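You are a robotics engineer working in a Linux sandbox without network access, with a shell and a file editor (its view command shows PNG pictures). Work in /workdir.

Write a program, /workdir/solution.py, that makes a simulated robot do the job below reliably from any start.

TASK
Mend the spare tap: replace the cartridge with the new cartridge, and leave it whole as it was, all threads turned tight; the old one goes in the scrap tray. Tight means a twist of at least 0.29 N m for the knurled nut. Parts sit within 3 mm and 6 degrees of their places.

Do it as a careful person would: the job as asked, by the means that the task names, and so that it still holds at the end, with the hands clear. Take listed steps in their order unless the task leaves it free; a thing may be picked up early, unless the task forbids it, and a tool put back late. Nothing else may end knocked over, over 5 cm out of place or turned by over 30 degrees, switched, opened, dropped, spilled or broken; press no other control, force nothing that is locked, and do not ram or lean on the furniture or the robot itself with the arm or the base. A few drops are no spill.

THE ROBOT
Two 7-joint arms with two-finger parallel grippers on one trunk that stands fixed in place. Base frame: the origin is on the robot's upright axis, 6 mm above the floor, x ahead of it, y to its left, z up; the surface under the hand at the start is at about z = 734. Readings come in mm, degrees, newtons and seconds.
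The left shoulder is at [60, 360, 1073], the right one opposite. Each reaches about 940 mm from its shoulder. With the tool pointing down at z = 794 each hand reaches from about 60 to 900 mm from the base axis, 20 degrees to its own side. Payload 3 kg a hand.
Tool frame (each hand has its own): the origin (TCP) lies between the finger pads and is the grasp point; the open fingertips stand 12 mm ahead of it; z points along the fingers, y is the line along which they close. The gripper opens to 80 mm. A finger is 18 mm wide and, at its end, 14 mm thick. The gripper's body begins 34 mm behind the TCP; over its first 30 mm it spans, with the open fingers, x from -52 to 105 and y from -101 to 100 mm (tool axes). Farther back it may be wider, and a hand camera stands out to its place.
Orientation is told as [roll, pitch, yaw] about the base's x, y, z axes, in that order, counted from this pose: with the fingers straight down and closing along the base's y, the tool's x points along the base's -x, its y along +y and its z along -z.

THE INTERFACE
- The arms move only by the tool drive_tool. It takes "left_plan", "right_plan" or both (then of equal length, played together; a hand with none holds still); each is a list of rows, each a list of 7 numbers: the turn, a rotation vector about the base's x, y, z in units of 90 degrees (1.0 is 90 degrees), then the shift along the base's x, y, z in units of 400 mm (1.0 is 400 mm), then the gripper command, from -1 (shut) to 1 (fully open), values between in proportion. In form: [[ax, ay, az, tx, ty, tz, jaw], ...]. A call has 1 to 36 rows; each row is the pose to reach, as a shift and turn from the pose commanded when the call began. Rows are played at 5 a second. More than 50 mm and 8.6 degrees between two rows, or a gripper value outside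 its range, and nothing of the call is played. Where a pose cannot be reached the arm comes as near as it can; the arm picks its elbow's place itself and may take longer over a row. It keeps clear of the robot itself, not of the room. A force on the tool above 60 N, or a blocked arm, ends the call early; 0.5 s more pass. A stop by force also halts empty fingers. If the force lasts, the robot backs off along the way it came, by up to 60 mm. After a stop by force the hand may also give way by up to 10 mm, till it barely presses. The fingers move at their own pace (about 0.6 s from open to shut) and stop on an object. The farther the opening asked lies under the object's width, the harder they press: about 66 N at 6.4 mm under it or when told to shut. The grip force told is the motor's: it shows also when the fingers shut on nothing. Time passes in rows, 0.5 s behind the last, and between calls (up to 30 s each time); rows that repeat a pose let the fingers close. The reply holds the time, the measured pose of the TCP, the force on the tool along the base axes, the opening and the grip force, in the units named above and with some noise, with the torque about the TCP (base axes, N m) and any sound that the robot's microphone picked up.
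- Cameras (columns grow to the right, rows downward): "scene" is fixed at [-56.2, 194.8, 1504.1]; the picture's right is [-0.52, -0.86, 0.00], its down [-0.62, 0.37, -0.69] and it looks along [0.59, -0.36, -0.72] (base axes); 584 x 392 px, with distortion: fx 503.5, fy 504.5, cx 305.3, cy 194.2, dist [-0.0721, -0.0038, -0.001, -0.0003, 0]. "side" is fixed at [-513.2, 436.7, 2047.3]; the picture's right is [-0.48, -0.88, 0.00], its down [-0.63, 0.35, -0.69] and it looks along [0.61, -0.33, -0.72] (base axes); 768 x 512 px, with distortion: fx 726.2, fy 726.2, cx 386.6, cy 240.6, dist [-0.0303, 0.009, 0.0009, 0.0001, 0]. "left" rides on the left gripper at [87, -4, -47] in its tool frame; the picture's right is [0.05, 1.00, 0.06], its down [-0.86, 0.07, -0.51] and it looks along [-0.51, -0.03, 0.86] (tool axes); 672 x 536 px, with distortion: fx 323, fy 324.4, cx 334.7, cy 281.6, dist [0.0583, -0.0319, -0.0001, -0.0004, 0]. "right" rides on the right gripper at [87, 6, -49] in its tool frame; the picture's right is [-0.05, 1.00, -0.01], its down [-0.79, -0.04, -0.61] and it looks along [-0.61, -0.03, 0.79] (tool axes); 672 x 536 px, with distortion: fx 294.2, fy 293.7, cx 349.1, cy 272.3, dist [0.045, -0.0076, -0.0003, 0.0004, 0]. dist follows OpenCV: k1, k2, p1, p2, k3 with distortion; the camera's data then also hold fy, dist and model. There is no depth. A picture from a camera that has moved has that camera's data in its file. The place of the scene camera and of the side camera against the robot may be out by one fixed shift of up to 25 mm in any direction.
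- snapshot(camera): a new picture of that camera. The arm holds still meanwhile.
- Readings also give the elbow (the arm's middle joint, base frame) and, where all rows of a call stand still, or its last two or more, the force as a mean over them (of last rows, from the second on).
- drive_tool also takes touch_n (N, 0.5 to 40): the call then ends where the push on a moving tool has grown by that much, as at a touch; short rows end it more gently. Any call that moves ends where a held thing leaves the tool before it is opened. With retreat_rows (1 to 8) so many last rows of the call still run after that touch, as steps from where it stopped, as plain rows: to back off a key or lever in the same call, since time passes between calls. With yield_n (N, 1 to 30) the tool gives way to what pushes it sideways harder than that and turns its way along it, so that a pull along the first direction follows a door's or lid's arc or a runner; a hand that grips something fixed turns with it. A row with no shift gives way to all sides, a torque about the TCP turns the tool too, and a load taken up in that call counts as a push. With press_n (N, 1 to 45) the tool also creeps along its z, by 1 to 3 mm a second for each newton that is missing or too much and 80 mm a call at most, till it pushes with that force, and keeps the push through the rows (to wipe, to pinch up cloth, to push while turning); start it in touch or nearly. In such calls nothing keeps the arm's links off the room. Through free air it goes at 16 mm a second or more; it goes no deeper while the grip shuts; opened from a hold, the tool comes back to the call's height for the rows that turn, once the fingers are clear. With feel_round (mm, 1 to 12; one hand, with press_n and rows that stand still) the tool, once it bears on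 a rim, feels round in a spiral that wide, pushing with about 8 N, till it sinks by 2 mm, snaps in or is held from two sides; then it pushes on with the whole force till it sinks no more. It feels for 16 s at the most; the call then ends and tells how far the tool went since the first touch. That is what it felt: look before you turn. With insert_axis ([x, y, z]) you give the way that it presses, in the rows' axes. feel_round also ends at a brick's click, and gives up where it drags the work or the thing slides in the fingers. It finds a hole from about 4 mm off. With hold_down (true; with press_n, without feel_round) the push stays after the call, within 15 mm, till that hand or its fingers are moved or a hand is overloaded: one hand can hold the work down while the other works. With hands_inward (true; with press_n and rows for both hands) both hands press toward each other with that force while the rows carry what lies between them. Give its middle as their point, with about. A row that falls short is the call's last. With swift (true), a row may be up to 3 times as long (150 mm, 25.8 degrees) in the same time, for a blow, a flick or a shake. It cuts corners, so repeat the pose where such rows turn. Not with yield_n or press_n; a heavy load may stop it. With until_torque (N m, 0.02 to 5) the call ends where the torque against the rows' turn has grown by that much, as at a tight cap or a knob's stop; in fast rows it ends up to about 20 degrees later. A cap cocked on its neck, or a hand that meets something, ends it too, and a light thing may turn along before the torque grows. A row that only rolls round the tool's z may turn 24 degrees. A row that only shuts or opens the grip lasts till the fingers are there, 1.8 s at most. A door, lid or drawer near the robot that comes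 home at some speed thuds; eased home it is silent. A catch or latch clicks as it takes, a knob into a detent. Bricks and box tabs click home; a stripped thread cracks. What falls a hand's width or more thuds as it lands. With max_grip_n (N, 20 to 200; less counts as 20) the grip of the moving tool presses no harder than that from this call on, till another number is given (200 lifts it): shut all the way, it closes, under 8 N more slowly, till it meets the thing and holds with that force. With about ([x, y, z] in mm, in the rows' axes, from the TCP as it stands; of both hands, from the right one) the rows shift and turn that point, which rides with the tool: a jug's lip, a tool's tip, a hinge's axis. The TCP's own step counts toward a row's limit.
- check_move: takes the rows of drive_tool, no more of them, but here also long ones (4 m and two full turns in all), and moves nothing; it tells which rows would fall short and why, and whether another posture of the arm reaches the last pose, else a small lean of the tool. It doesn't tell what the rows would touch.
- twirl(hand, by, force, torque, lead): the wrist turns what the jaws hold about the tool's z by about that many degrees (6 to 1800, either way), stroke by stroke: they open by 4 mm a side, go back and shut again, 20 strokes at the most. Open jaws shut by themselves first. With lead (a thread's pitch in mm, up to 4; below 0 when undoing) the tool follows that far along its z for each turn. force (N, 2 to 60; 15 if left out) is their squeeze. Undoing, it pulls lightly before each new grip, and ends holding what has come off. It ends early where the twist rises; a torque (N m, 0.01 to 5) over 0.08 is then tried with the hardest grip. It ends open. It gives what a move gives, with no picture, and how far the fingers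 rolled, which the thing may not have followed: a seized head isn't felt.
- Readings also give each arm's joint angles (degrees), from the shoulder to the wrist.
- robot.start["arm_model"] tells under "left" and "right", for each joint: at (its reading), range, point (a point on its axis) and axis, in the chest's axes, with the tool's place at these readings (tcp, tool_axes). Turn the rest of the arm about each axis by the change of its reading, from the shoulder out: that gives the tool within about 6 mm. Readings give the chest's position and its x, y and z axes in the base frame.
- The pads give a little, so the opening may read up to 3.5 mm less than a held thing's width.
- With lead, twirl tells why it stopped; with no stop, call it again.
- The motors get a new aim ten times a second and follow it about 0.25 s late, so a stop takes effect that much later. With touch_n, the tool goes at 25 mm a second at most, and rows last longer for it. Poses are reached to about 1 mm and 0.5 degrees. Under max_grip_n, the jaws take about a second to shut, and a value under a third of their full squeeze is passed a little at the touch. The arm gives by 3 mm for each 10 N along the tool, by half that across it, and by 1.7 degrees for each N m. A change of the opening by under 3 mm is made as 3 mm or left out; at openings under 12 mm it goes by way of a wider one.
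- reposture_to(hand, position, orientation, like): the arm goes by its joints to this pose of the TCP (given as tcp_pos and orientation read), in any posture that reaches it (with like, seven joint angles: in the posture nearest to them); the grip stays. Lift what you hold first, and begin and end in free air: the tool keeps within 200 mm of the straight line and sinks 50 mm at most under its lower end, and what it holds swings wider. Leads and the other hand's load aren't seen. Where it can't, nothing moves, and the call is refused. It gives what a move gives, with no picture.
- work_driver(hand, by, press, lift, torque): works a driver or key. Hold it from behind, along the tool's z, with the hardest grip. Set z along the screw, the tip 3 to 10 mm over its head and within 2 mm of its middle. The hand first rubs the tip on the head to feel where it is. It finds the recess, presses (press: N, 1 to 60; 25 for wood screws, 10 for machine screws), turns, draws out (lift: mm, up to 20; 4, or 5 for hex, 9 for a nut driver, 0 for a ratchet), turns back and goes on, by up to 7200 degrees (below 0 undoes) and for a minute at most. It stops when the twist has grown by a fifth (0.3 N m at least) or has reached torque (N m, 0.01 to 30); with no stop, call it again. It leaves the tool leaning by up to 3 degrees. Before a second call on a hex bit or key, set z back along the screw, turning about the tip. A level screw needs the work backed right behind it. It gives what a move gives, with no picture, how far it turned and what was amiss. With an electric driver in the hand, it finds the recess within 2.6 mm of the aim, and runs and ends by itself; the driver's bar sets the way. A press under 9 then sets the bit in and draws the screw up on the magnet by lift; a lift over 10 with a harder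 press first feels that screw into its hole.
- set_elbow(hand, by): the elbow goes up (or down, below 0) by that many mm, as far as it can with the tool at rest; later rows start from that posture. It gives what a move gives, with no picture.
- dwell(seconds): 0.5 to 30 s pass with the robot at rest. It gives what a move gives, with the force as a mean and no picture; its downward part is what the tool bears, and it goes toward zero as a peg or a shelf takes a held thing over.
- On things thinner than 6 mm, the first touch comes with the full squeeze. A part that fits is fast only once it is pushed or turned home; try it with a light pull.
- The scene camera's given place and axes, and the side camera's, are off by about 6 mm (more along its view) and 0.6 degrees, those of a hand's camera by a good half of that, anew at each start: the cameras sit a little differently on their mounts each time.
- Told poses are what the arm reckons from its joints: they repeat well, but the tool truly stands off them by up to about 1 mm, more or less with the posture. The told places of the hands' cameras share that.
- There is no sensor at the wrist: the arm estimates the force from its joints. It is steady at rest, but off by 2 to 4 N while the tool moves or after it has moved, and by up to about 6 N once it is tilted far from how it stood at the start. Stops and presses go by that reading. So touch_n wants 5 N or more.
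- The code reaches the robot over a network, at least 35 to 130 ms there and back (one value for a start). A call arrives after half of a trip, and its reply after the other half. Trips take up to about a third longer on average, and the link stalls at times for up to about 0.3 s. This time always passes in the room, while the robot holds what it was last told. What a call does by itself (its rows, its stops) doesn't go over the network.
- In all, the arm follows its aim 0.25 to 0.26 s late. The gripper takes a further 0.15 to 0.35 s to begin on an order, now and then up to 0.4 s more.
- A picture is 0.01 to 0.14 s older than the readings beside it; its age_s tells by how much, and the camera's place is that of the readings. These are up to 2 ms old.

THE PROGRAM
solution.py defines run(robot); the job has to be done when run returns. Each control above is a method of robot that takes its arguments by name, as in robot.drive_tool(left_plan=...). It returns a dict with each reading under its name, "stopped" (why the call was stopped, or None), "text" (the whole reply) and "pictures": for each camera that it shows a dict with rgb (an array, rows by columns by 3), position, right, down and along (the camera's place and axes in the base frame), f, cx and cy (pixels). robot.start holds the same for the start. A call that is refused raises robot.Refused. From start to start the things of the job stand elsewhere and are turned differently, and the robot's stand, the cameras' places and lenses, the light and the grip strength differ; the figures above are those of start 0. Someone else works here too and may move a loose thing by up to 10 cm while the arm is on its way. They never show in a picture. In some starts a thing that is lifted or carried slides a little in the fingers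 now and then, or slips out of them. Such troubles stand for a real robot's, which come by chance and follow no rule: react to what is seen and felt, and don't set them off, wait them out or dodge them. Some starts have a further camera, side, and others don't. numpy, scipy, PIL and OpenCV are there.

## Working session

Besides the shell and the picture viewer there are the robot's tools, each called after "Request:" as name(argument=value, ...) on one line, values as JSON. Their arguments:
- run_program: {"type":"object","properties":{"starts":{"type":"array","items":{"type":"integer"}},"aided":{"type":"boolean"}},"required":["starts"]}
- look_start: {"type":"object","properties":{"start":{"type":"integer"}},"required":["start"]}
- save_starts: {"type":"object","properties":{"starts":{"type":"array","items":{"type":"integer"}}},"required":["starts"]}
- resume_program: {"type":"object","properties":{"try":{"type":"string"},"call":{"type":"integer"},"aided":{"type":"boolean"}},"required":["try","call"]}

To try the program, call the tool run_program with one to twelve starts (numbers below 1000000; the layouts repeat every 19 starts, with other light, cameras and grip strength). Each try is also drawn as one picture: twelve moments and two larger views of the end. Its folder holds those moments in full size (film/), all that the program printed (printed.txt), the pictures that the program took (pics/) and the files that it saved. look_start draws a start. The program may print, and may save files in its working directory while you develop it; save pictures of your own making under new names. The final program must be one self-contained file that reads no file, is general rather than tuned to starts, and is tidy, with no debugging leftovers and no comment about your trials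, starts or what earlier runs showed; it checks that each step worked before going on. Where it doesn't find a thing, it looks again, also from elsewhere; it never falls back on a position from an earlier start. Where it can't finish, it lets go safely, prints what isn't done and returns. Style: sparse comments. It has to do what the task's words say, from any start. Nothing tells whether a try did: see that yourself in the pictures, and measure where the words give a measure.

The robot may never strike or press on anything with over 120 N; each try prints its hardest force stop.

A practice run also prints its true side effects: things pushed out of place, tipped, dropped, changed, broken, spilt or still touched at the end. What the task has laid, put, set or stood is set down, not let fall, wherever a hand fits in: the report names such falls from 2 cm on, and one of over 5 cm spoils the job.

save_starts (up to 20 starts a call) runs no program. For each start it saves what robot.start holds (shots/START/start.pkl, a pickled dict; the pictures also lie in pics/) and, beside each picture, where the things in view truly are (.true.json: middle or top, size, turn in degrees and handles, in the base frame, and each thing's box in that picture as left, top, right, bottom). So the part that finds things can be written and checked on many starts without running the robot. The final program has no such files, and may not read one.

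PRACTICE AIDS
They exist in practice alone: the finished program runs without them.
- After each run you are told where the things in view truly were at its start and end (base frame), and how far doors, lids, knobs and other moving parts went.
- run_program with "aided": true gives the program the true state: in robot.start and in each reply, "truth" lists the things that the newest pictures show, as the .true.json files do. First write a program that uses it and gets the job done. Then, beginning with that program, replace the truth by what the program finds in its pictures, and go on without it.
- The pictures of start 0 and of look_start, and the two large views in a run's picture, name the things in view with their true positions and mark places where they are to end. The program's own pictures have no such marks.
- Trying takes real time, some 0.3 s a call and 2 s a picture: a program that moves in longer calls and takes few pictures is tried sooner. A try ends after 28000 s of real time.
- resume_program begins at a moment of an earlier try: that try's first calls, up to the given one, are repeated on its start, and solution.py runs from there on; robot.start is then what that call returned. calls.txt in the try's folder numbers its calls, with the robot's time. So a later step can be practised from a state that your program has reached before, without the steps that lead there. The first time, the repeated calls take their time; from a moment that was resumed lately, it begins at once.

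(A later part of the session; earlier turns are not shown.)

```bash
cd /workdir && cat src/d_job.py
```

```text
SEEN, SURE = 0.22, 0.27
NUDGES = ((0, 0, 0), (-1.1, 0, -2.5), (1.1, 0, 2.5), (0, 1, 0), (0, -1, 0), (-2.2, 0, 0), (2.2, 0, 0),
          (-1, -1, 2.5), (1, 1, -2.5), (-1, 1, 0), (1, -1, 0), (0, 0, 5), (0, 0, -5))


class Job:
    def __init__(self, robot):
        self.fitter, self.helper = Hand(robot, 'left'), Hand(robot, 'right')
        self.hand = self.fitter
        self.bench, self.before = None, []
        self.held = self.hold = self.width = None
        self.laid, self.cleared, self.tried, self.attempt = set(), set(), [], 0
        self.seats = {}
        self.offsets = [0.0]  # how far ahead of the tap's axis the camera saw the parts that were lifted off it

    # Getting about

    def use(self, hand):
        if hand is not self.hand:
            self.hand.stow()
            self.hand = hand

    def safe_height(self, path):
        rots = [turned(*pose[3:]) for pose in path]
        lows = [gripper_bottom(rot[2], 80)[0] for rot in rots] + [self.base(rot)[2] for rot in rots if self.held]
        least = self.bench.stack(self.held)[:, 2].max() + 14 - min(lows)
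        if not self.held:
            least = max(least, self.bench.level(HUB_TOP) + 35)
        obstacles = self.bench.obstacles(self.held)
        for height in least + np.arange(0, 180, 15):
            if all(clearance(obstacles, at(pose, height), rot, 80)[0] > 8 for pose, rot in zip(path, rots)):
                break
        return height

    def fly(self, xy, yaw, z=None, lean=PLUMB, jaw=None):
        """Rises clear of everything, crosses over upright and then takes the given lean and height."""
        hand, step = self.hand, 22 if self.held else 40
        goal = np.r_[at(xy, hand.aim[2]), yaw, lean]
        corners = [hand.aim, np.r_[hand.aim[:4], PLUMB], np.r_[goal[:4], PLUMB], goal]
        height = self.safe_height(np.vstack([np.linspace(a, b, 12) for a, b in zip(corners, corners[1:])]))
        z = height if z is None else z
        if abs(goal - hand.aim).max() > 8:
            hand.rise(height)
            if z < height - 1 or lean != PLUMB:
                hand.go(xy, height, yaw, PLUMB, jaw, step)
            if lean != PLUMB:
                hand.go(lean=lean)
        hand.go(xy, z, yaw, lean, jaw, step, hold=1, wary=z < height - 1)

    # Looking

    def look_at(self, xy, yaw=None, z=None):
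        hand = self.hand
        xy = hand.within_reach(xy, 15)
        self.fly(xy, hand.nearest_yaw(xy, hand.yaw if yaw is None else yaw), z)
        return hand.look()

    def look_round(self, xy, count, z=None):
        low, high = self.hand.yaw_range(xy)
        yaws = np.linspace(low + 25, high - 25, count)
        order = 1 if abs(yaws[0] - self.hand.yaw) < abs(yaws[-1] - self.hand.yaw) else -1
        return [self.look_at(xy, yaw, z) for yaw in yaws[::order]][::order]

    def overview(self):
        self.use(self.fitter)
        self.hand.rise(self.bench.level(0) + 300)
        self.hand.go(jaw=80)
        return self.look_round(self.bench.tap.pos, 4, self.bench.level(0) + 300)

    def sweeps(self):
        """Rows of pictures from high over the table."""
        for x, ys in ((430, (260, 130, 0, -130)), (560, (-130, 0, 130, 260)), (300, (390, 190, -10, -210))):
            self.hand.rise(HIGH)
            views = []
            for y in ys:
                self.hand.move((x, y), HIGH, 0, jaw=80, step=45, hold=1)
                views.append(self.hand.look())
            yield views

    def survey(self):
        self.helper.stow()
        self.before = []
        for views in self.sweeps():
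            self.before.append(views)
            table = table_height(point_cloud(views))
            ahead = np.mean([view.eye for view in views], 0) + 200 * X
            guesses = [] if table is None else likely_handles(views, at(ahead, table))
            if any(self.find_tap(guess.pos) for guess in guesses[:3]):
                return self.map_table(views)
        raise Stuck('the tap was not found')

    def find_tap(self, guess):
        """Looks at the handle from several sides, which also shows how the camera sits on the hand."""
        hand = self.hand
        top = guess + HANDLE.height * Z
        hand.move(hand.within_reach(top, 30), top[2] + 135, 0, step=45, hold=1)
        views = [hand.look()]
        hub = search(HANDLE.core, 1, views, all_round(Pose(guess, np.eye(3)), 30, 60), 20, 14, [Z])
        if hub.score < 0.42 or hand.spare_reach(guess) < 0:
            return False
        sights = [views[0].project(hub.pos + HANDLE.height * Z)]
        ray = views[0].rays(sights[0])[0]
        top = views[0].eye + ray * (top[2] - views[0].eye[2]) / ray[2]
        low, high = hand.yaw_range(top)
        for yaw, rise in ((low + 130, 110), (low + 20, 110), (low + 70, 50), (high - 130, 45), (high - 20, 45), (0, 42)):
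            hand.go(top, top[2] + rise, yaw, hold=1)
            view = hand.look()
            seen = search(HANDLE.core, 1, [view], [Pose(top - HANDLE.height * Z, hub.rot)], 14, 12)
            if seen.score > 0.35:
                views.append(view)
                sights.append(view.project(seen.pos + HANDLE.height * Z))
                top = self.adjust_camera(views, sights, top)
        if len(views) < 5:
            return False

        hand.settle(top + 32 * Z, 0, jaw=0)
        hand.go(hold=3)
        for _ in range(3):
            if hand.move(z=top[2] - 2, step=1.6, touch_n=6):
                raise Stuck('the handle was not where it was seen')
            if hand.pos[2] < top[2] + 22:
                break
        top = self.adjust_camera(views, sights, at(top, hand.pos[2] - FINGERTIPS), felt=True)
        hand.go(z=top[2] + 40)
        hand.go(jaw=80)

        fits = []
        for scale in 1 + spread(0.14, 0.008):
            foot = Pose(top - scale * HUB_TOP * Z, hub.rot)
            fits += [(agreement(PLATE, scale, views, foot.pos, start.rot)[0], scale, start)
                     for start in all_round(foot, 1, 12)]
        _, scale, plate = max(fits, key=lambda fit: fit[0])
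        plate = refine(PLATE, scale, views, plate, [Z], [Z])
        scale = (top[2] - plate.pos[2] - scale * PLATE_TOP) / (HUB_TOP - PLATE_TOP)
        handle = top - scale * HANDLE.height * Z
        rot = max((turned(plate.yaw + quarter) for quarter in (0, 90, 180, 270)),
                  key=lambda rot: agreement(HANDLE.shape, scale, views, handle, rot)[0])
        self.bench = Bench(Pose(top - scale * HUB_TOP * Z, rot), scale)
        return plate.score > SEEN

    def adjust_camera(self, views, sights, point, felt=False):
        mount = self.hand.mount

        def misses(x):
            mount[:] = x[:6]
            seen = [view.project(x[6:]) - sight for view, sight in zip(views, sights)]
            return np.r_[np.ravel(seen), 0.13 * x[:3], 1.6 * x[3:6], (5 if felt else 0.02) * (x[8] - point[2])]

        def slopes(x):
            return np.column_stack([(misses(x + d) - misses(x - d)) / 0.2 for d in 0.1 * np.eye(9)])

        best = least_squares(misses, np.r_[mount, point], slopes, loss='soft_l1').x
        mount[:] = best[:6]
        return best[6:]

    def map_table(self, views):
        bench = self.bench
        self.before.insert(0, self.overview())
        views = views + self.before[0]
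        bench.neutral, bench.mat, bench.room = mat_round(views, bench.tap, bench.scale)
        self.find_tray(chain([views], self.sweeps()))
        starts = [Pose(at(spot, bench.level(0)), np.eye(3)) for spot in blue_spots(views, bench.tap.pos, bench.neutral)]
        bench.places[NEW] = search(NEW.core, bench.scale, views, starts + [bench.tap], 20)
        bench.note_surroundings(views)

    def find_tray(self, looks):
        """One picture may confirm the tray's place; a new place takes several."""
        bench = self.bench
        for views in looks:
            tray = see_tray(views, bench.tap.pos, bench.neutral)
            if tray.score > SURE and (len(views) > 1 or apart(tray.pos, bench.tray.pos) < 8):
                bench.tray = tray
                return
        raise Mishap('the scrap tray was not found')

    def tray_looks(self):
        yield [self.hand.look()]
        yield self.look_round(self.bench.tray.pos, 3)
        yield self.look_round(self.bench.tap.pos, 4, self.bench.level(0) + 300)

    def on_tap(self, part):
        """The part's pose if it is seen on the tap's axis."""
        self.use(self.fitter)
        bench, start, views = self.bench, self.bench.seat(part), []
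        start.pos[2] += 10
        z = bench.level(max(part.seat + part.height + 12, STEM_TOP)) + 24
        for turn in (0, -50, 40):
            views.append(self.look_at(start.pos, start.yaw + turn, z))
            pose = search(part.shape, bench.scale, views, [start], 0, 14)
            score = refine(part.shape, bench.scale, views, pose).score
            if score > SURE:
                return pose
        askew = see_askew(part, bench.scale, views, start)
        if askew.score > max(SURE, 1.25 * score):
            return askew
        return pose if score > (SEEN if part in CARTRIDGES else 0.9 * SURE) else None

    def find(self, part):
        self.use(self.fitter)
        best, last = Pose(self.bench.tap.pos, np.eye(3)), self.bench.places.get(part)
        for pose in self.sightings(part, last):
            best = finest([best, pose])
            unmoved = last and max(apart(best.pos, last.pos), apart(best.place(50 * Z), last.place(50 * Z))) < 3
            if best.score > (SEEN if unmoved else SURE):
                break
        if best.score < SEEN:
            raise Mishap('it was not found')
        self.bench.places[part] = best
        return best

    def sightings(self, part, last):
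        """Looks for a part where it was left, round about there, and then all over the table."""
        if last and last.tilt < 25 and not self.attempt:
            yield see_standing(part, self.bench.scale, [self.look_at(last.pos, last.yaw)], self.bench.stood(last), 18)
        if last:
            yield self.inspect(part, last.place(self.bench.scale * part.middle))
        for spot in self.suspects(part):
            if spot[0] > 150 and self.hand.spare_reach(spot) > -150:
                with suppress(Mishap):
                    yield self.inspect(part, spot)

    def inspect(self, part, spot):
        bench, floors = self.bench, self.bench.floors(spot)
        views = [View(view.picture, view.mount, [bench.spout()]) for view in self.look_round(spot, 3)]
        credit = partial(bench.credit, part, views)
        standing = see_standing(part, bench.scale, views, Pose(floors[0], np.eye(3)), 96)
        if standing.score > SEEN and apart(standing.pos, spot) > 15:
            floors += bench.floors(standing.pos)
        standing.score *= credit(standing)
        return finest([standing, see_part(part, bench.scale, views, floors, credit)])

    def suspects(self, part):
        bench = self.bench
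        looks = chain([self.overview()], self.sweeps())
        if part is NEW:
            for views in looks:
                yield from blue_spots(views, bench.tap.pos, bench.neutral)[:2]
        else:
            known = [bench.stack(part), bench.seat(HANDLE).place(bench.scale * HANDLE.bulk), *bench.loose(part)]
            for before, views in zip(self.before, looks):
                yield from changed_spots(before, views, bench.tap.pos + part.middle, known)

    def find_rib(self):
        """Looks at the sides of the square stem in turn, till the rib faces the camera."""
        bench, pose = self.bench, self.bench.places[NEW]
        yaws = pose.yaw + np.array([0, 90, 180, 270])
        contrasts = np.array([0.0 if self.hand.can_face(pose.pos, yaw) else 0.3 for yaw in yaws])
        for k in np.flatnonzero(contrasts == 0):
            if contrasts.max() < 0.55:
                view = self.look_at(pose.pos, yaws[k])
                seen = search(NEW.core, bench.scale, [view], [Pose(pose.pos, turned(yaws[k]))], 6)
                if seen.score < SEEN:
                    raise Mishap('it was no longer there')
                contrasts[k] = rib_contrast(view, seen, bench.scale, bench.neutral)
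        bench.places[NEW] = Pose(pose.pos, turned(yaws[contrasts.argmax()]))

    # Holding

    def base(self, rot):
        return self.bench.base(self.held, self.hold, rot)

    @property
    def foot(self):
        return self.hand.pos + self.base(self.hand.rot)

    @property
    def load(self):
        return Pose(self.hand.pos + self.hand.rot @ self.hold.pos, self.hand.rot @ self.hold.rot)

    @load.setter
    def load(self, pose):
        self.hold = Pose((pose.pos - self.hand.pos) @ self.hand.rot, self.hand.rot.T @ pose.rot, pose.score)

    @property
    def gripping(self):
        return -3.5 < self.hand.opening - self.width * self.bench.scale < 4

    def clamp(self, part):
        self.hand.move(jaw=0, hold=6 if part.squeeze < 200 else 4, max_grip_n=part.squeeze)
        if not self.gripping:
            self.hand.move(hold=5)
        if not self.gripping:
            raise Mishap('the fingers did not close on it')

    def grasp(self, part, pose, tcp, yaw, width=None, play=PLAY):
        """Comes down along the fingers and takes the part."""
        hand, self.width = self.hand, width or part.width
        back = turned(yaw, *hand.lean)[:, 2]
        hand.settle(tcp + back * ((hand.aim[:3] - tcp) @ back), yaw, jaw=self.bench.gape(self.width, play))
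        if not any(hand.move(tcp, tcp[2], yaw, step=5, touch_n=force) or np.linalg.norm(hand.pos - tcp) < 2.5
                   for force in (8, 12)):
            raise Mishap('the fingers met something')
        self.clamp(part)
        self.held, self.load = part, pose
        self.bench.places.pop(part, None)
        self.laid.discard(part)

    def measure_hold(self):
        """Whether the held part was seen between the fingers."""
        if not self.gripping:
            raise Mishap('it slipped out of the fingers')
        pose = see_held(self.held, self.bench.scale, self.hand.look(), self.load, self.hand.rot[:, 1])
        if pose.score > SEEN:
            self.load = pose
        return pose.score > SEEN

    def release(self):
        part, self.held = self.held, None
        self.hand.move(jaw=self.bench.gape(self.width), hold=4)
        if part in self.bench.places and self.hand.lean == PLUMB:
            self.shake_off(part)
        self.hand.back_off(45, step=12, hold=1)

    def shake_off(self, part):
        """Rocks the open hand if the part has followed a finger, till it stays behind."""
        hand, pose = self.hand, self.bench.places[part]
        for _ in range(4):
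            seen = search(part.core or part.shape, self.bench.scale, [hand.look()], [pose], 14)
            drift = (seen.pos - pose.pos) @ hand.rot[:, 1]
            if seen.score < SEEN or abs(drift) < 3:
                return
            pose.pos = seen.pos
            for pitch in (14, -14, 0):
                hand.move(lean=(pitch, 0), hold=1)
            hand.move(hand.aim[:3] + 5 * np.sign(drift) * hand.rot[:, 1], hold=1)

    def set_down(self, floor):
        """Lowers the held part till it rests, and lets go."""
        hand = self.hand
        hand.move(z=floor + 20 - self.base(hand.rot)[2], step=10, hold=1, wary=True)
        doubt = 12 if self.measure_hold() else 30
        for force in (6, 8, 10):
            touched = not hand.move(z=floor - 10 - self.base(hand.rot)[2], step=2.5, touch_n=force)
            if self.foot[2] < floor + 3:
                break
        if not touched or self.foot[2] > floor + doubt:
            raise Mishap('it did not come to rest')
        self.bench.places[self.held] = self.load
        self.laid.add(self.held)
        self.release()

    def free_spot(self, lean, shun):
        """Where to put the held part: the old cartridge in the tray if this hand gets there, else on the mat."""
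        hand, bench, part = self.hand, self.bench, self.held
        hands = [hand] + [self.helper] * (part is OLD) + [self.fitter]
        for spots, merit in [bench.tray_spots(hand)] * (part is OLD) + [bench.mat_spots(hands, part, shun)]:
            for spot, yaw in bench.best_spots(spots, merit, hands, part, self.hold, lean, bench.gape(self.width)):
                if hand.can_reach(spot - self.base(turned(yaw, *lean)), yaw, lean):
                    return spot, yaw
        raise Mishap('there is no room to put it down')

    def park(self, lean=PLUMB, shun=None):
        for _ in range(4):
            spot, yaw = self.free_spot(lean, shun)
            tcp, tray = spot - self.base(turned(yaw, *lean)), self.bench.tray
            self.fly(tcp, yaw, tcp[2] + 50, lean)
            if self.bench.in_tray(spot) and lean == PLUMB:
                self.find_tray(self.tray_looks())
            if apart(tray.pos, self.bench.tray.pos) < 8 and abs(self.hand.yaw - yaw) < 1:
                return self.set_down(spot[2])
        raise Mishap('the tray did not stay in its place')

    def lift(self, part, room):
        """Takes a part as it lies with either hand. Gives the lean to put it down with, or None if it is hemmed in."""
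        bench, hands = self.bench, [self.fitter, self.helper]
        if part is OLD and not len(bench.tray_spots(self.fitter)[0]):
            hands.reverse()
        for hand, (grip, width, lean) in product(hands, bench.leaning_grasps(part, room)):
            yaw, slant = angles(grip.rot)
            stale = any(other is hand and abs(grip.rot - old.rot).max() < 0.2 and apart(grip.pos, old.pos) < 15
                        for other, old in self.tried)
            if stale or not hand.can_face(grip.pos, yaw) or hand.spare_reach(grip.place(200 * Z)) < 0:
                continue
            self.tried.append((hand, grip))
            self.use(hand)
            yaw, start = hand.nearest_yaw(grip.pos, yaw), grip.place(55 * Z)
            if hand.can_reach(grip.pos, yaw, slant) and hand.can_reach(start, yaw, slant):
                self.fly(start, yaw, start[2], slant, bench.gape(width, TIGHT_PLAY))
                self.grasp(part, bench.places[part], grip.pos, yaw, width, TIGHT_PLAY)
                hand.back_off(55, step=8)
                self.tried.clear()
                return lean
        return None

    def shift(self, part):
        """Puts a part in a better place, standing if there is room for that, or else clears a neighbour away."""
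        pose = self.bench.places[part]
        distance = {other: apart(place.pos, pose.pos) for other, place in self.bench.places.items()}
        near = [other for other in sorted(distance, key=distance.get)
                if distance[other] < 150 and other not in self.cleared | {part, OLD}]
        for room, other in product((1, -4), [part] + near):
            if other is not part:
                self.find(other)
            lean = self.lift(other, room)
            if lean:
                self.cleared.add(other)
                return self.park(lean, None if other is part else pose)
        raise Mishap('neither hand can get at it')

    def pick(self, part):
        bench = self.bench
        for _ in range(6):
            if self.find(part).tilt <= 6 and part is NEW:
                self.find_rib()
            yaw = bench.grip_yaw(self.hand, part)
            if yaw is not None:
                break
            self.shift(part)
        else:
            raise Mishap('it could not be stood up')
        pose, up = bench.places[part], bench.grip_height(part) * Z
        self.fly(pose.pos, yaw, (pose.pos + up)[2] + 45, jaw=bench.gape(part.width))
        pose = search(part.shape, bench.scale, [self.hand.look()], [pose], 10, spins=[Z] * bool(part.core))
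        if pose.score < SEEN:
            raise Mishap('it was no longer there')
        turn = wrap(pose.yaw - yaw) * bool(part.core)
        turn = 90 * round(turn / 90) if part is NEW else turn
        self.grasp(part, Pose(pose.pos, turned(yaw + turn)), pose.pos + up, yaw)
        self.hand.back_off(30, step=10)

    # Working on the tap

    def strokes(self):
        middle = np.mean(self.hand.yaw_range(self.bench.tap.pos))
        return middle - 120, middle + 120

    def regrip(self, z, yaw):
        self.hand.go(z=z)
        self.hand.go(jaw=NUT.width * self.bench.scale + 14, hold=3)
        self.hand.go(self.bench.tap.pos, z, yaw, PLUMB, hold=1)
        self.clamp(NUT)

    def unscrew(self):
        """Turns the nut back under a light pull till it lifts."""
        hand, axis = self.hand, self.bench.tap.pos
        low, high = self.strokes()
        for _ in range(10):
            start, slack = hand.pos[2], hand.aim[2]
            hand.go(axis, slack + 4.5)
            for yaw in np.linspace(low, high, 4)[1:]:
                lead = PITCH * (yaw - low) / 360
                hand.go(axis, slack + 4.5 + lead, yaw)
                if hand.pos[2] > start + lead + 2:
                    hand.move(z=slack + lead + 9, step=1.5, hold=1)
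                    if hand.pos[2] > start + lead + 5:
                        return
            self.regrip(slack + lead, low)
        raise Mishap('it did not come loose')

    def take_off(self, part, pose):
        hand, bench = self.hand, self.bench
        up = bench.grip_height(part) * Z
        if pose.tilt > 10 and not part.core:
            self.grasp(part, pose, pose.place(0.75 * up), wrap(bearing(pose.rot[:, 2]) + 45, 180) - 45)
        elif part is NUT:
            self.grasp(part, pose, pose.place(up), self.strokes()[0])
            self.unscrew()
        else:
            self.grasp(part, pose, pose.place(up), wrap(pose.yaw))
        hand.go(z=hand.aim[2] + 28, step=2.5)
        hand.go(z=max(hand.aim[2], self.safe_height([hand.aim])), step=15, hold=1)
        expected = self.hold.pos
        self.measure_hold()
        if self.hold.tilt < 1.5:
            self.offsets.append(np.clip(self.hold.pos[0] - expected[0], -2, 2))

    def over_tap(self, gap):
        """The TCP, yaw and lean that hold the part upright over its seat."""
        bench, hold = self.bench, self.hold
        entry = at(bench.tap.pos, bench.level(NECK_TOP if self.held is NEW else STEM_TOP) + gap)
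        yaw, lean = angles(bench.tap.rot @ hold.rot.T)
        yaw = self.strokes()[1] if self.held is NUT else self.hand.nearest_yaw(entry, yaw)
        lean = lean if hold.tilt > 1.5 else PLUMB
        return entry - turned(yaw, *lean) @ (hold.pos - np.mean(self.offsets) * X), yaw, lean

    def put_on(self):
        """Brings the held part over the tap and lowers it onto its seat."""
        hand, part = self.hand, self.held
        seat, slack = self.bench.level(part.seat), {NUT: 7.0, NEW: 3.0, RING: 2.5}.get(part, 5.0)
        tcp, yaw, lean = self.over_tap(14)
        self.fly(tcp, yaw, tcp[2], lean)
        self.measure_hold()
        tcp, yaw, lean = self.over_tap(6)
        hand.settle(tcp, yaw, lean=lean)
        for ahead, aside, turn in NUDGES:
            tcp, yaw, lean = self.over_tap(0)
            hand.move(tcp + turned(yaw) @ (ahead, aside, 0), None, yaw + turn * bool(part.core), lean)
            hand.move(z=seat - self.hold.pos[2] - 9, step=3, touch_n=part.push)
            if part is NEW and self.load.pos[2] < self.bench.level(NECK_TOP) - 2:
                self.bear_down(seat - self.hold.pos[2] + 0.5)
            if self.load.pos[2] > seat + slack or not self.gripping:
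                self.measure_hold()
            if self.load.pos[2] < seat + slack:
                return
            hand.move(z=hand.aim[2] + 3)
        hand.move(z=self.over_tap(14)[0][2], step=3)
        raise Mishap('it did not go on')

    def bear_down(self, z):
        """Pushes on to a height with growing force, till the part snaps in or no fit would need more."""
        hand = self.hand
        while hand.pos[2] > z and hand.push < 51 and 'snap' not in hand.sounds:
            if not hand.move(z=hand.aim[2] - 2, hold=1):
                break
        hand.move(z=hand.pos[2])

    def tighten(self, limit):
        """Turns on in small steps; gives the twist that the nut bore before the pads slipped or it was plenty."""
        hand, twists = self.hand, [0.0]
        for yaw in np.arange(hand.yaw, max(hand.yaw - 20, limit), -1.2)[1:]:
            if not hand.move(yaw=yaw, hold=2) or hand.twist > 2.7 * TIGHT:
                return hand.twist
            twists.append(hand.twist)
        return np.convolve(twists, np.ones(3) / 3).max()

    def screw_on(self):
        """Turns the nut down. The nearer the twist stays to what is asked, the more strokes have to confirm it."""
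        hand, surplus = self.hand, 0.0
        low, high = self.strokes()
        if hand.lean != PLUMB:
            self.regrip(hand.aim[2], high)
        hand.move(z=hand.aim[2] - 2.5)
        for _ in range(16):
            if not hand.move(self.bench.tap.pos, hand.aim[2] - 1, low, until_torque=0.5):
                twist = self.tighten(low - 10)
                surplus += max(twist - TIGHT, 0)
                if surplus > 0.4:
                    return twist
            self.regrip(hand.pos[2], high)
        raise Mishap('it did not come tight')

    def press(self, part):
        """Pushes a loosely set part home with the fingertips."""
        hand, seat = self.hand, self.bench.seat(part)
        top = seat.pos[2] + part.height * self.bench.scale + FINGERTIPS
        hand.settle(at(seat.pos, hand.aim[2]), hand.yaw, lean=PLUMB, jaw=20 if part is DOME else 0)
        hand.go(hold=4)
        hand.move(z=top + 2, step=4, hold=1, wary=True)
        self.bear_down(top - 6)
        hand.move(z=hand.aim[2] + 25, step=5)
        hand.go(jaw=self.bench.gape(part.width))

    def sits_home(self, part):
        pose = self.on_tap(part)
        if pose is None:
            return False
        slack = 0.9 if part in (DOME, HANDLE) and 'snap' not in self.hand.sounds else 1.8
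        return pose.pos[2] - self.seats[OLD if part is NEW else part] < slack

    # The steps

    def remove(self, part):
        if part in self.bench.places:
            return
        pose = self.on_tap(part)
        if pose:
            self.seats.setdefault(part, pose.pos[2])
            self.take_off(part, pose)
            self.park()
        elif part is not OLD or OLD not in self.seats:
            self.find(part)

    def scrap(self):
        for _ in range(5):
            pose = self.find(OLD)
            self.find_tray(self.tray_looks())
            if OLD in self.laid and self.bench.in_tray(pose.place(OLD.middle), 36):
                return
            self.shift(OLD)
        raise Mishap('it is not in the tray')

    def fit(self, part):
        self.remove(part)
        self.pick(part)
        self.hand.sounds = ''
        self.put_on()
        if part is NUT:
            print(f'The nut is tightened with {self.screw_on():.2f} N m.')
        self.release()
        if (part in (DOME, HANDLE) and 'snap' not in self.hand.sounds) or (part is NEW and not self.sits_home(part)):
            self.press(part)
        if not self.sits_home(part):
            raise Mishap('it does not sit in its place')

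    def recover(self):
        """Empties the hand and draws it back."""
        hand, part = self.hand, self.held
        if not (part and self.gripping):
            self.held = None
            hand.move(jaw=max(hand.jaw, hand.opening + 15), hold=3)
            hand.back_off(40, step=10)
        elif apart(self.foot, self.bench.tap.pos) < 12 and self.foot[2] < self.bench.stack(part)[:, 2].max() - 4:
            self.release()
        else:
            self.bench.room[apart(self.bench.mat, self.foot) < 40] = 0
            self.park(hand.lean)

    def give_up(self):
        with suppress(Mishap):
            self.recover()
        if self.held:
            self.hand.move(z=self.bench.level(0), step=5, touch_n=8)
            self.release()

    def persist(self, words, step, *args):
        """Whether the step worked within a few attempts."""
        self.cleared.clear()
        for self.attempt in range(8):
            try:
                if self.attempt:
                    self.recover()
                step(*args)
                return True
            except Mishap as mishap:
                print(f'Trying to {words}: {mishap}.')
        self.give_up()
        return False

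    def steps(self):
        return [('find the tap, the tray and the new cartridge', self.survey),
                *((f'take off the {part.name}', self.remove, part) for part in (HANDLE, DOME, NUT, RING, OLD)),
                ('put the old cartridge in the scrap tray', self.scrap),
                *((f'fit the {part.name}', self.fit, part) for part in (NEW, RING, NUT, DOME, HANDLE)),
                ('see that the old cartridge is still in the tray', self.scrap)]


def run(robot):
    job = Job(robot)
    undone = [words for words, *_ in job.steps()]
    try:
        for words, step, *args in job.steps():
            if job.persist(words, step, *args):
                undone.remove(words)
            elif step != job.scrap:
                break
    except (Stuck, Mishap, robot.Refused) as trouble:
        print(f'Stopped: {trouble}.')
        with suppress(Mishap, robot.Refused):
            job.give_up()
    with suppress(Mishap, robot.Refused):
        job.hand.stow()
    print(f'Not done: {"; ".join(undone)}.' if undone else 'The tap is mended.')
```

```bash
cd /workdir && cp -r src dev/old/src8 && cat src/a_vision.py
```

```text
"""Strips a mixer tap, swaps its cartridge and builds it up again.

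Lengths are in mm, angles in degrees. Sizes are nominal and multiplied by the scale seen on the tap.
A yaw is the way a hand faces; a part has the yaw of a hand whose camera is on its lever or rib side.
"""
from contextlib import suppress
from dataclasses import dataclass
from functools import cached_property, partial, reduce
from itertools import chain, combinations, product

import cv2
import numpy as np
from scipy.optimize import least_squares, minimize
from scipy.spatial import cKDTree
from scipy.spatial.transform import Rotation

X, Y, Z = np.eye(3)


def unit(v):
    return v / np.maximum(np.linalg.norm(v, axis=-1, keepdims=True), 1e-9)


def wrap(angle, span=360.0):
    return (angle + span / 2) % span - span / 2


def heading(yaw):
    a = np.radians(yaw)
    return np.stack([np.cos(a), np.sin(a), 0 * a], -1)


def bearing(v):
    return np.degrees(np.arctan2(v[1], v[0]))


def angle_of(cosine):
    return np.degrees(np.arccos(np.clip(cosine, -1, 1)))


def turned(yaw, pitch=0.0, roll=0.0):
    return Rotation.from_euler('ZYX', [yaw, pitch, roll], degrees=True).as_matrix()


def angles(rot):
    yaw, *lean = Rotation.from_matrix(rot).as_euler('ZYX', degrees=True)
    return yaw, tuple(lean)


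def at(xy, z):
    return np.array([xy[0], xy[1], z], float)


def apart(a, b):
    return np.linalg.norm(np.asarray(a)[..., :2] - np.asarray(b)[..., :2], axis=-1)


def spread(half, step):
    n = int(half / step)
    return step * np.arange(-n, n + 1)


def lattice(xs, ys, zs=(0.0,)):
    return np.stack(np.meshgrid(xs, ys, zs, indexing='ij'), -1).reshape(-1, 3).astype(float)


def hoop(radius, height):
    return radius * heading(np.arange(0, 360, 22.5)) + height * Z


def string(a, b):
    return np.linspace(a, b, 2 + int(np.linalg.norm(np.subtract(b, a)) / 8))


@dataclass
class Pose:
    pos: np.ndarray
    rot: np.ndarray
    score: float = 0.0

    @property
    def yaw(self):
        return bearing(self.rot[:, 1]) - 90

    @property
    def tilt(self):
        return angle_of(self.rot[2, 2])

    def place(self, points):
        return self.pos + points @ self.rot.T

    def swung(self, point, turn):
        spin = cv2.Rodrigues(np.radians(turn))[0]
        return Pose(point + spin @ (self.pos - point), spin @ self.rot)


def finest(poses):
    return max(poses, key=lambda pose: pose.score)


class View:
    """A picture of a hand camera. mount is the shared correction of that camera's place and axes.

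    ignored holds the points of known things whose edges don't count; stride thins out the outlines tried on it.
    """

    def __init__(self, picture, mount, ignored=(), stride=1):
        self.ignored, self.stride = ignored, stride
        self.picture, self.rgb, self.mount = picture, np.ascontiguousarray(picture['rgb'], np.uint8), mount
        self.told_eye = np.array(picture['position'], float)
        self.told_axes = np.column_stack([picture['right'], picture['down'], picture['along']])
        self.f = picture['f']
        self.lens = np.array([[self.f, 0, picture['cx']], [0, picture.get('fy', self.f), picture['cy']], [0, 0, 1]])
        self.dist = np.array(picture.get('dist', np.zeros(5)), float)

    @property
    def eye(self):
        return self.told_eye + self.told_axes @ self.mount[:3]

    @property
    def axes(self):
        return self.told_axes @ cv2.Rodrigues(np.radians(self.mount[3:]))[0]

    def project(self, points):
        local = ((points - self.eye) @ self.axes).astype(np.float32)
        depth = np.maximum(local[..., 2], 1)
        x, y = local[..., 0] / depth, local[..., 1] / depth
        k1, k2, p1, p2 = self.dist[:4].tolist()
        r2 = np.minimum(x * x + y * y, 2.5)
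        gain = 1 + r2 * (k1 + k2 * r2) + 2 * (p1 * y + p2 * x)
        (fx, _, cx), (_, fy, cy) = self.lens[:2].tolist()
        return np.stack([(x * gain + p2 * r2) * fx + cx, (y * gain + p1 * r2) * fy + cy], -1)

    def rays(self, pixels):
        flat = cv2.undistortPoints(np.asarray(pixels, float).reshape(-1, 1, 2), self.lens, self.dist)[:, 0]
        return unit(np.column_stack([flat, np.ones(len(flat))])) @ self.axes.T

    def read(self, image, points):
        """Values of an image at rows by columns of points in the room; nan outside the picture."""
        return cv2.remap(image, self.project(points), None, cv2.INTER_LINEAR, borderValue=(np.nan,) * 4)

    def cover(self, image, things, value):
        for points in things:
            ahead = points[unit(points - self.eye) @ self.axes[:, 2] > 0.5]
            if len(ahead):
                cv2.fillConvexPoly(image, cv2.convexHull(self.project(ahead).astype(np.int32)), value)
        return image

    @cached_property
    def coarse(self):
        halved = {key: self.picture[key] / 2 for key in ('f', 'fy', 'cx', 'cy') if key in self.picture}
        return View(dict(self.picture, rgb=cv2.pyrDown(self.rgb), **halved), self.mount, self.ignored, 3)

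    @cached_property
    def smooth(self):
        return cv2.GaussianBlur(self.rgb.astype(np.float32), (0, 0), 0.7)

    @cached_property
    def tone(self):
        """Logarithms of brightness, of red over green and of blue over green."""
        r, g, b = cv2.split(np.log(cv2.GaussianBlur(self.smooth, (0, 0), 0.8) + 4))
        return cv2.merge([(r + g + b) / 3, r - g, b - g])

    @cached_property
    def edges(self):
        """Doubled-angle gradient, of length near 1 on the crest of any clear edge."""
        gx, gy = cv2.Scharr(self.smooth, -1, 1, 0), cv2.Scharr(self.smooth, -1, 0, 1)
        energy = (gx * gx + gy * gy).sum(2)
        crest = cv2.dilate(energy, np.ones((5, 5))) + 5 * float(np.percentile(energy, 35)) + 1
        return self.cover(cv2.merge([(gx * gx - gy * gy).sum(2) / crest, (2 * gx * gy).sum(2) / crest]), self.ignored, 0)

    @cached_property
    def features(self):
        grey = cv2.cvtColor(self.rgb, cv2.COLOR_RGB2GRAY)
        grey = cv2.convertScaleAbs(grey, alpha=200 / max(np.percentile(grey, 95), 1))
        spots, marks = cv2.SIFT_create(3000, contrastThreshold=0.012).detectAndCompute(grey, None)
        return np.array([spot.pt for spot in spots]) - 0.25, marks


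class Shape:
    """The edges of a thing standing on its origin, each with the normals of the faces that show it."""

    def __init__(self, gap=1.5):
        self.gap, self.points, self.walls = gap, np.zeros((0, 4, 3)), []

    def add(self, *columns):
        self.points = np.vstack([self.points, np.stack(np.broadcast_arrays(*columns), 1)])
        return self

    def rim(self, radius, height, face, wall=True, side=0.0):
        angles = np.linspace(0, 360, max(18, int(6.3 * radius / self.gap)), endpoint=False)
        out = heading(angles)
        return self.add(radius * out + height * Z + side * Y, heading(angles + 90), face * Z, wall * out)

    def wall(self, radius, low, high):
        self.walls += [(radius, h) for h in np.arange(low + 1, high - 0.5, self.gap)]
        return self

    def line(self, a, b, face, other):
        a, b = np.array(a, float), np.array(b, float)
        return self.add(np.linspace(a, b, 3 + int(np.linalg.norm(b - a) / self.gap))[1:-1], unit(b - a), face, other)

    def slab(self, half_x, half_y, height, face=1):
        for out, along in ((half_x * X, half_y * Y), (half_y * Y, half_x * X)):
            for middle in (height * Z + out, height * Z - out):
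                self.line(middle - along, middle + along, face * Z, face * Z)
        return self

    def post(self, half, low, high):
        for x, y in ((1, 1), (1, -1), (-1, 1), (-1, -1)):
            self.line((x * half, y * half, low), (x * half, y * half, high), x * X, y * Y)
        return self.slab(half, half, high)

    def outline(self, eye):
        facing = np.einsum('nkj,nj->nk', self.points[:, 2:], unit(eye - self.points[:, 0]))
        shown = self.points[facing.max(1) > 0.08]
        radius, height = np.reshape(self.walls, (-1, 2)).T
        swing = angle_of(radius / max(np.hypot(*eye[:2]), 1e-6))
        limbs = [(radius[:, None] * heading(bearing(eye) + way * swing) + height[:, None] * Z)[swing > 20]
                 for way in (1, -1)]
        return np.vstack([shown[:, 0], *limbs]), np.vstack([shown[:, 1], np.tile(Z, (2 * len(limbs[0]), 1))])


def agreement(shape, scale, views, pos, rot, shifts=np.zeros((1, 3))):
    """How well the pictures' edges follow the shape at each shift from a pose; about 0.6 for a match."""
    total, count = 0.0, 0
    for view in views:
        points, along = (column[::view.stride] for column in shape.outline((view.eye - pos) @ rot / scale))
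        points = pos + scale * points @ rot.T
        u, v = unit(view.project(points + 0.5 * along @ rot.T) - view.project(points)).T
        normals = np.column_stack([v * v - u * u, -2 * u * v]).ravel()
        if len(points):
            found = view.read(view.edges, points + shifts[:, None])
            total = total + np.nan_to_num(found).reshape(len(shifts), -1) @ normals
            count += len(points)
    return total / max(count, 1) + np.zeros(len(shifts))


def refine(shape, scale, views, pose, ways=(X, Y), spins=()):
    """The best pose nearby, free to shift along ways and to turn about spins."""
    def moved(x):
        turn = np.radians(3 * x[len(ways):] @ np.reshape(spins, (-1, 3)))
        return pose.pos + x[:len(ways)] @ np.array(ways), cv2.Rodrigues(turn)[0] @ pose.rot

    n = len(ways) + len(spins)
    best = minimize(lambda x: -agreement(shape, scale, views, *moved(x))[0], np.zeros(n), method='Nelder-Mead',
                    options=dict(initial_simplex=0.6 * np.eye(n + 1, n, -1), xatol=0.03, fatol=1e-3))
    return Pose(*moved(best.x), -best.fun)


def search(shape, scale, views, starts, reach, rise=0.0, spins=(), keep=4):
    """The best pose within reach (sideways) and rise (upright) of any of the starting poses."""
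    found = []
    for start in starts:
        step = 1.3 * np.mean([np.linalg.norm(start.pos - view.eye) / view.f for view in views])
        tile = min(reach, 48.0)
        shifts = lattice(spread(tile, step), spread(tile, step), spread(rise, step))
        tiles = spread(reach + tile - 1, 2 * tile) if reach > tile else [0.0]
        for middle in start.pos + lattice(tiles, tiles):
            for some in np.array_split(shifts, 1 + len(shifts) // 4000):
                scores = agreement(shape, scale, views, middle, start.rot, some)
                found.append(Pose(middle + some[scores.argmax()], start.rot, scores.max()))
    found.sort(key=lambda pose: -pose.score)
    ways = [X, Y] * bool(reach) + [Z] * bool(rise)
    return finest(refine(shape, scale, views, pose, ways, spins) for pose in found[:keep])


def all_round(pose, step, half=180):
    return [Pose(pose.pos, turned(yaw) @ pose.rot) for yaw in spread(half, step)]


def point_cloud(views):
    """Points of textured surfaces, triangulated between all pairs of pictures."""
    cloud = [np.zeros((0, 3))]
    for a, b in combinations([view for view in views if len(view.features[0]) > 1], 2):
        matches = cv2.BFMatcher().knnMatch(a.features[1], b.features[1], k=2)
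        pairs = np.array([(m.queryIdx, m.trainIdx) for m, n in matches if m.distance < 0.85 * n.distance])
        if not len(pairs):
            continue
        pa, pb = a.features[0][pairs[:, 0]], b.features[0][pairs[:, 1]]
        ra, rb, base = a.rays(pa), b.rays(pb), b.eye - a.eye
        cross = np.cross(ra, rb)
        sine2 = np.maximum((cross ** 2).sum(1), 1e-9)
        da, db = ((np.cross(base, ray) * cross).sum(1) / sine2 for ray in (rb, ra))
        meet = abs(cross @ base) / np.sqrt(sine2) < 0.004 * np.hypot(da, db)
        good = meet & (sine2 > 0.01) & (np.minimum(da, db) > 100) & (np.maximum(da, db) < 900) & (apart(pa, pb) > 3)
        cloud.append((a.eye + ra * da[:, None])[good])
    return np.vstack(cloud)


def hub_shape():
    return Shape().rim(16.85, 26, 1).rim(2.1, 26.1, 1, False, 3.96).rim(2.1, 26.1, 1, False, -3.96)


def handle_shape():
    shape = hub_shape().rim(20.7, 22, 1).wall(20.7, 0, 22).rim(20.7, 0, -1, False).slab(5, 5, 0, -1)
    for side, (half, root, face) in product((1, -1), ((6.5, 23.7, Z), (7.75, 22.4, Z), (7.75, 19.5, -Z))):
        shape.line((-24, side * half, root), (-82, side * half, root + 8.45), face, unit(face + 0.5 * side * Y))
    return shape.line((-85.5, -6, 31.5), (-85.5, 6, 31.5), Z, -Z)


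def barrel_shape():
    shape = Shape().rim(17.2, 0.5, -1).wall(17.2, 0, 37.5).rim(17.1, 38, 1)
    return shape.rim(11.9, 39, 0).wall(11.8, 39, 49).rim(11.7, 49.3, 1)


def cartridge_shape():
    shape = barrel_shape().post(4.25, 50, 77)
    for y in (3.45, -3.45):
        shape.line((-19.9, y, 13.5), (-19.9, y, 35), -X, -X)
    return shape.line((-19.9, -3.4, 13.5), (-19.9, 3.4, 13.5), -X, -X)


def cup_shape(hole, height, brim, brim_height, radius, bore):
    shape = Shape().rim(hole, height, 1, False).rim(brim, brim_height, 1).wall(radius, 0, 0.92 * brim_height)
    return shape.rim(radius, 0, -1).rim(bore, 0, -1, False)


@dataclass(eq=False)
class Part:
    name: str
    seat: float  # height of its foot over the table when it is fitted
    height: float
    radius: float
    width: float  # between the jaws
    grip: float  # height of the grasp over its foot
    shape: Shape
    core: Shape = None  # the nearly round piece of a part that goes on one way only
    squeeze: float = 200.0
    push: float = 7.0

    @property
    def middle(self):
        return min(self.height / 2, 24) * Z

    @property
    def girths(self):
        """Heights over its foot at which it can be grasped, with its width there."""
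        if self in CARTRIDGES:
            return [(20, 34.4), (30, 34.4), (self.grip, self.width)]
        return [(height, self.width) for height in np.linspace(5, self.grip, 3)]

    @property
    def safe_tilt(self):
        """A tilt from which it surely falls back onto its foot."""
        return 0.6 * bearing((self.middle[2], self.radius))

    @cached_property
    def bulk(self):
        """Points that span the surface."""
        if self in CARTRIDGES:
            return np.vstack([hoop(17.5, 0), hoop(17.5, 19), hoop(17.5, 38), hoop(12, 50), hoop(6, 64), hoop(6, 77)])
        hoops = [hoop(self.radius, share * self.height) for share in (0, 0.45, 0.9)]
        return np.vstack(hoops + [hoop(0.8 * self.radius, self.height)] + [LEVER] * (self is HANDLE))

    @property
    def stances(self):
        """The pitch and roll of each way that it can rest on a table."""
        if self is HANDLE:
            return [(0, 0), (-24, 0), (3.6, 180), (-10, 90), (-10, -90)]
        return [(0, 0), (90, 0)] + [(0, 180)] * (self in (DOME, NUT))

    @property
    def leans(self):
        """The same for the ways that it can lean on the plate or the tray."""
        if self is HANDLE:
            return [*product((-23, 4, 14), (90, -90)), *product((-10, 16, 28), [180]), *product((-36, -12, 20), [0])]
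        return [(tilt, 0) for tilt in ((66, 74, 82) if self in CARTRIDGES else (20, 35, 50, 70))]


HANDLE = Part('handle', 128.5, 26, 20.7, 40.25, 18, handle_shape(), hub_shape(), push=10)
DOME = Part('dome', 79.6, 48, 26.5, 52.2, 37, cup_shape(8.75, 48, 24.75, 45.9, 26.5, 24.7), push=10)
NUT = Part('nut', 82.4, 36.3, 23.5, 47, 29, cup_shape(12.4, 36.3, 22.5, 36.2, 23.5, 21), push=8)
RING = Part('ring', 106, 8.7, 17.3, 33.6, 6, cup_shape(13.1, 8.7, 17.3, 8.7, 17.3, 13.1), squeeze=30)
OLD = Part('old cartridge', 67.5, 77, 17.2, 9, 66, cartridge_shape(), barrel_shape(), push=22)
NEW = Part('new cartridge', 67.5, 77, 17.2, 9, 66, cartridge_shape(), barrel_shape(), push=22)
CARTRIDGES = (OLD, NEW)
LEVER = np.vstack([string((-24, y, z), (-85, 0.7 * y, z + 8.6)) for y in (-8, 8) for z in (17, 23.7)])
SPOUT = np.vstack([point + hoop(10.5, 0)[::2] @ turned(0, 90)
                   for point in (*string((-28, 0, 45), (-112, 0, 67)), (-121, 0, 66), (-130, 0, 60))])
TOP_HOLES = {DOME: Shape().rim(8.75, DOME.height, 1), NUT: Shape().rim(12.4, NUT.height, 1)}
PLATE = Shape(4.0).slab(44.3, 59, 19.1)
TRAY = Shape(3.0).slab(47.5, 47.5, 23.5)
PLATE_TOP, NECK_TOP, STEM_TOP, HUB_TOP = 19.1, 92.0, 144.5, 154.5
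TRAY_FLOOR, TRAY_TOP = 3.5, 24.0
PITCH, TIGHT = 1.5, 0.29


class Chart:
    """The tones that some pictures show on a level square, as maps of the same grid."""
    CELL = 3.0

    def __init__(self, views, middle, half, images=None):
        cells = spread(half, self.CELL)
        self.points = (middle + lattice(cells, cells)).reshape(len(cells), len(cells), 3)
        images = images or [view.tone for view in views]
        self.tones = np.ma.masked_invalid([view.read(image, self.points) for view, image in zip(views, images)])

    def tint(self, weights, neutral):
        return np.ma.median((self.tones - neutral).dot(np.array(weights, float)), 0).filled(0).astype(np.float32)

    def blobs(self, tint, radius, count):
        """The middles of the patches of about that radius that stand out most from their surroundings."""
        inner, outer = (cv2.GaussianBlur(tint, (0, 0), k * radius / self.CELL) for k in (0.6, 1.2))
        strength = inner - outer
        peaks = (strength == cv2.dilate(strength, np.ones((9, 9)))) & (strength > 0.01)
        return self.points[peaks][np.argsort(-strength[peaks])[:count]]


def table_height(cloud):
    levels = cloud[(cloud[:, 2] > 640) & (cloud[:, 2] < 840), 2]
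    if len(levels) < 20:
        return None
    busiest = levels[(abs(levels - levels[:, None]) < 3).sum(1).argmax()]
    return np.median(levels[abs(levels - busiest) < 5])


def likely_handles(views, middle):
    """Poses that the handle may have over a wooden plate, the likeliest first."""
    chart = Chart(views, middle + PLATE_TOP * Z, 480)
    warmth = chart.tint((0, 1, -1), np.ma.median(chart.tones.reshape(-1, 3), 0))
    starts = [Pose(at(spot, middle[2] + HANDLE.seat), np.eye(3)) for spot in chart.blobs(warmth.clip(-0.1, 0.5), 55, 8)]
    return sorted((search(HANDLE.core, 1, views, [start], 40, 18) for start in starts), key=lambda pose: -pose.score)


def mat_round(views, tap, scale):
    """The mat's tone, its bare points, and how far each lies from anything that isn't mat."""
    chart = Chart(views, tap.pos, 320)
    beyond = (abs((chart.points - tap.pos) @ tap.rot)[..., :2] / scale - (45, 59)).max(-1)
    border = (beyond > 15) & (beyond < 70)
    usual = np.ma.median(chart.tones[:, border], 1)
    off = chart.tones - usual[:, None, None]
    alike = (off[..., 0] > -0.5) & (off[..., 0] < 0.25) & (np.ma.hypot(off[..., 1], off[..., 2]) < 0.09)
    bare = (alike.mean(0).filled(0) > 0.45).astype(np.uint8)
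    bare = cv2.morphologyEx(cv2.medianBlur(bare, 3), cv2.MORPH_OPEN, np.ones((7, 7)))
    labels = cv2.connectedComponents(bare)[1]
    bare &= np.isin(labels, labels[border & (beyond < 40)])
    room = chart.CELL * cv2.distanceTransform(bare, cv2.DIST_L2, 5)
    return np.ma.median(usual, 0).filled(0), chart.points[::3, ::3].reshape(-1, 3), room[::3, ::3].ravel()


def see_tray(views, middle, neutral):
    """The likeliest pose of the red scrap tray."""
    chart = Chart(views, middle + TRAY_TOP / 2 * Z, 450)
    red = cv2.morphologyEx(chart.tint((0, 1, 0), neutral), cv2.MORPH_CLOSE, np.ones((15, 15)))
    poses = [Pose(middle, np.eye(3))]
    for spot in chart.blobs(np.clip(red - 0.35, 0, 0.5), 50, 4):
        starts = all_round(Pose(at(spot, middle[2]), np.eye(3)), 3, 45)
        pose = finest(search(TRAY, scale, views, starts, 26, spins=[Z], keep=2) for scale in 1 + spread(0.05, 0.025))
        inside = abs((chart.points - pose.pos) @ pose.rot)[..., :2].max(-1) < 42
        if (red[inside] > 0.43).mean() > 0.4:
            poses.append(pose)
    return finest(poses)


def blue_spots(views, middle, neutral):
    chart = Chart(views, middle + 25 * Z, 420)
    blue = np.sort((chart.tones - neutral).dot(np.array([0, -1.0, 1])).filled(0), 0)
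    return chart.blobs(blue[-(len(views) + 1) // 2:].mean(0).clip(0, None), 20, 4)


def changed_spots(before, after, middle, known):
    """Where pairs of pictures from the same places differ, apart from the known things."""
    changes = []
    for old, new in zip(before, after):
        change = new.tone - old.tone
        change = np.clip(abs(change - np.median(change, (0, 1))).max(2) / 0.15 - 0.4, 0, 1)
        changes.append(new.cover(change, known, np.nan))
    chart = Chart(after, middle, 640, changes)
    votes = chart.tones.sum(0).filled(0) / (chart.tones.count(0) + 0.5)
    return chart.blobs(votes.astype(np.float32) ** 2, 22, 5)


def see_standing(part, scale, views, near, reach):
    starts = all_round(near, 30, 75 * (part is HANDLE))
    pose = search(part.core or part.shape, scale, views, starts, reach, spins=[Z] * (part is HANDLE))
    if part.core:
        whole = search(part.shape, scale, views, all_round(pose, 3), 0.5, spins=[Z], keep=8)
        return Pose(whole.pos, whole.rot, max(pose.score, whole.score))
    return pose


def see_part(part, scale, views, spots, credit):
    """The pose of a part that rests in any way near one of some spots, or leans on something there."""
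    def fit(stance):
        rest, centre = turned(0, *stance), (part.bulk.min(0) + part.bulk.max(0)) / 2
        height = -scale * ((part.bulk - centre) @ rest[2]).min()
        yaws = spread(180 * (part is HANDLE or stance[0] % 180 > 0), 6 if part.core else 10)
        starts = [Pose(spot + height * Z - scale * turned(yaw) @ rest @ centre, turned(yaw) @ rest)
                  for spot in spots for yaw in yaws]
        spins = [Z] * (len(yaws) > 1)
        pose = search(part.shape, scale, [view.coarse for view in views], starts, 48 if part is HANDLE else 34, spins=spins)
        axis = Z if abs(pose.rot[2, 2]) > 0.7 else pose.rot[:, 2]
        rolls = [pose.swung(pose.pos, roll * axis) for roll in spread(180 * bool(part.core), 5)]
        rolls = [roll for roll in rolls if credit(roll) == 1] or [pose]
        return search(part.shape, scale, views, rolls, 6, spins=spins)

    resting = [fit(stance) for stance in part.stances]
    leaning = [refine(part.shape, scale, views, pose, (X, Y, Z), (X, Y, Z))
               for pose in resting + [fit(stance) for stance in part.leans]]
    for pose in resting + leaning:
        pose.score *= credit(pose)
    return finest(leaning) if finest(leaning).score > 1.25 * finest(resting).score else finest(resting)


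def see_askew(part, scale, views, near):
    """The pose of a part that hangs in any way near a pose."""
    middle = near.place(scale * part.middle)
    starts = [near] + [near.swung(middle, tilt * heading(way)) for tilt in (10, 22) for way in range(0, 360, 30)]
    pose = search(part.shape, scale, [view.coarse for view in views], starts, 12, 18, (X, Y, Z))
    return refine(part.shape, scale, views, pose, (X, Y, Z), (X, Y, Z))


def see_held(part, scale, view, load, pivot):
    """The pose of a part between the fingers, where it may have slid down or swung about the pivot's direction."""
    rough = search(part.core or part.shape, scale, [view], [Pose(load.pos - 4 * Z, load.rot)], 6, 11)
    starts, spins = all_round(rough, 1.5, 12 * (part is HANDLE)), [Z] * (part is HANDLE)
    slid = search(part.shape, scale, [view], starts, 0.4, 0.4, spins)
    shoulder = rough.place(scale * min(part.height, 38) * Z)
    starts = [start.swung(shoulder, tip * pivot) for start in starts for tip in spread(15, 1.5)]
    swung = search(part.shape, scale, [view], starts, 1.2, 1.2, spins + [pivot])
    return swung if swung.score > 1.2 * slid.score else slid


def blueness(view, points, neutral):
    return np.nan_to_num((view.read(view.tone, points[None]) - neutral) @ (0, -1, 1)).mean()


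def rib_contrast(view, pose, scale, neutral):
    """How much of the blue of the new cartridge's barrel is missing where the pose puts the rib."""
    def blue(turn, radius):
        return blueness(view, pose.place(scale * (np.arange(19, 31)[:, None] * Z - radius * heading(turn))), neutral)

    flanks = min(blue(-35, 17.2), blue(35, 17.2))
    return (flanks - blue(0, 19.9)) / max(flanks, 0.3)
```

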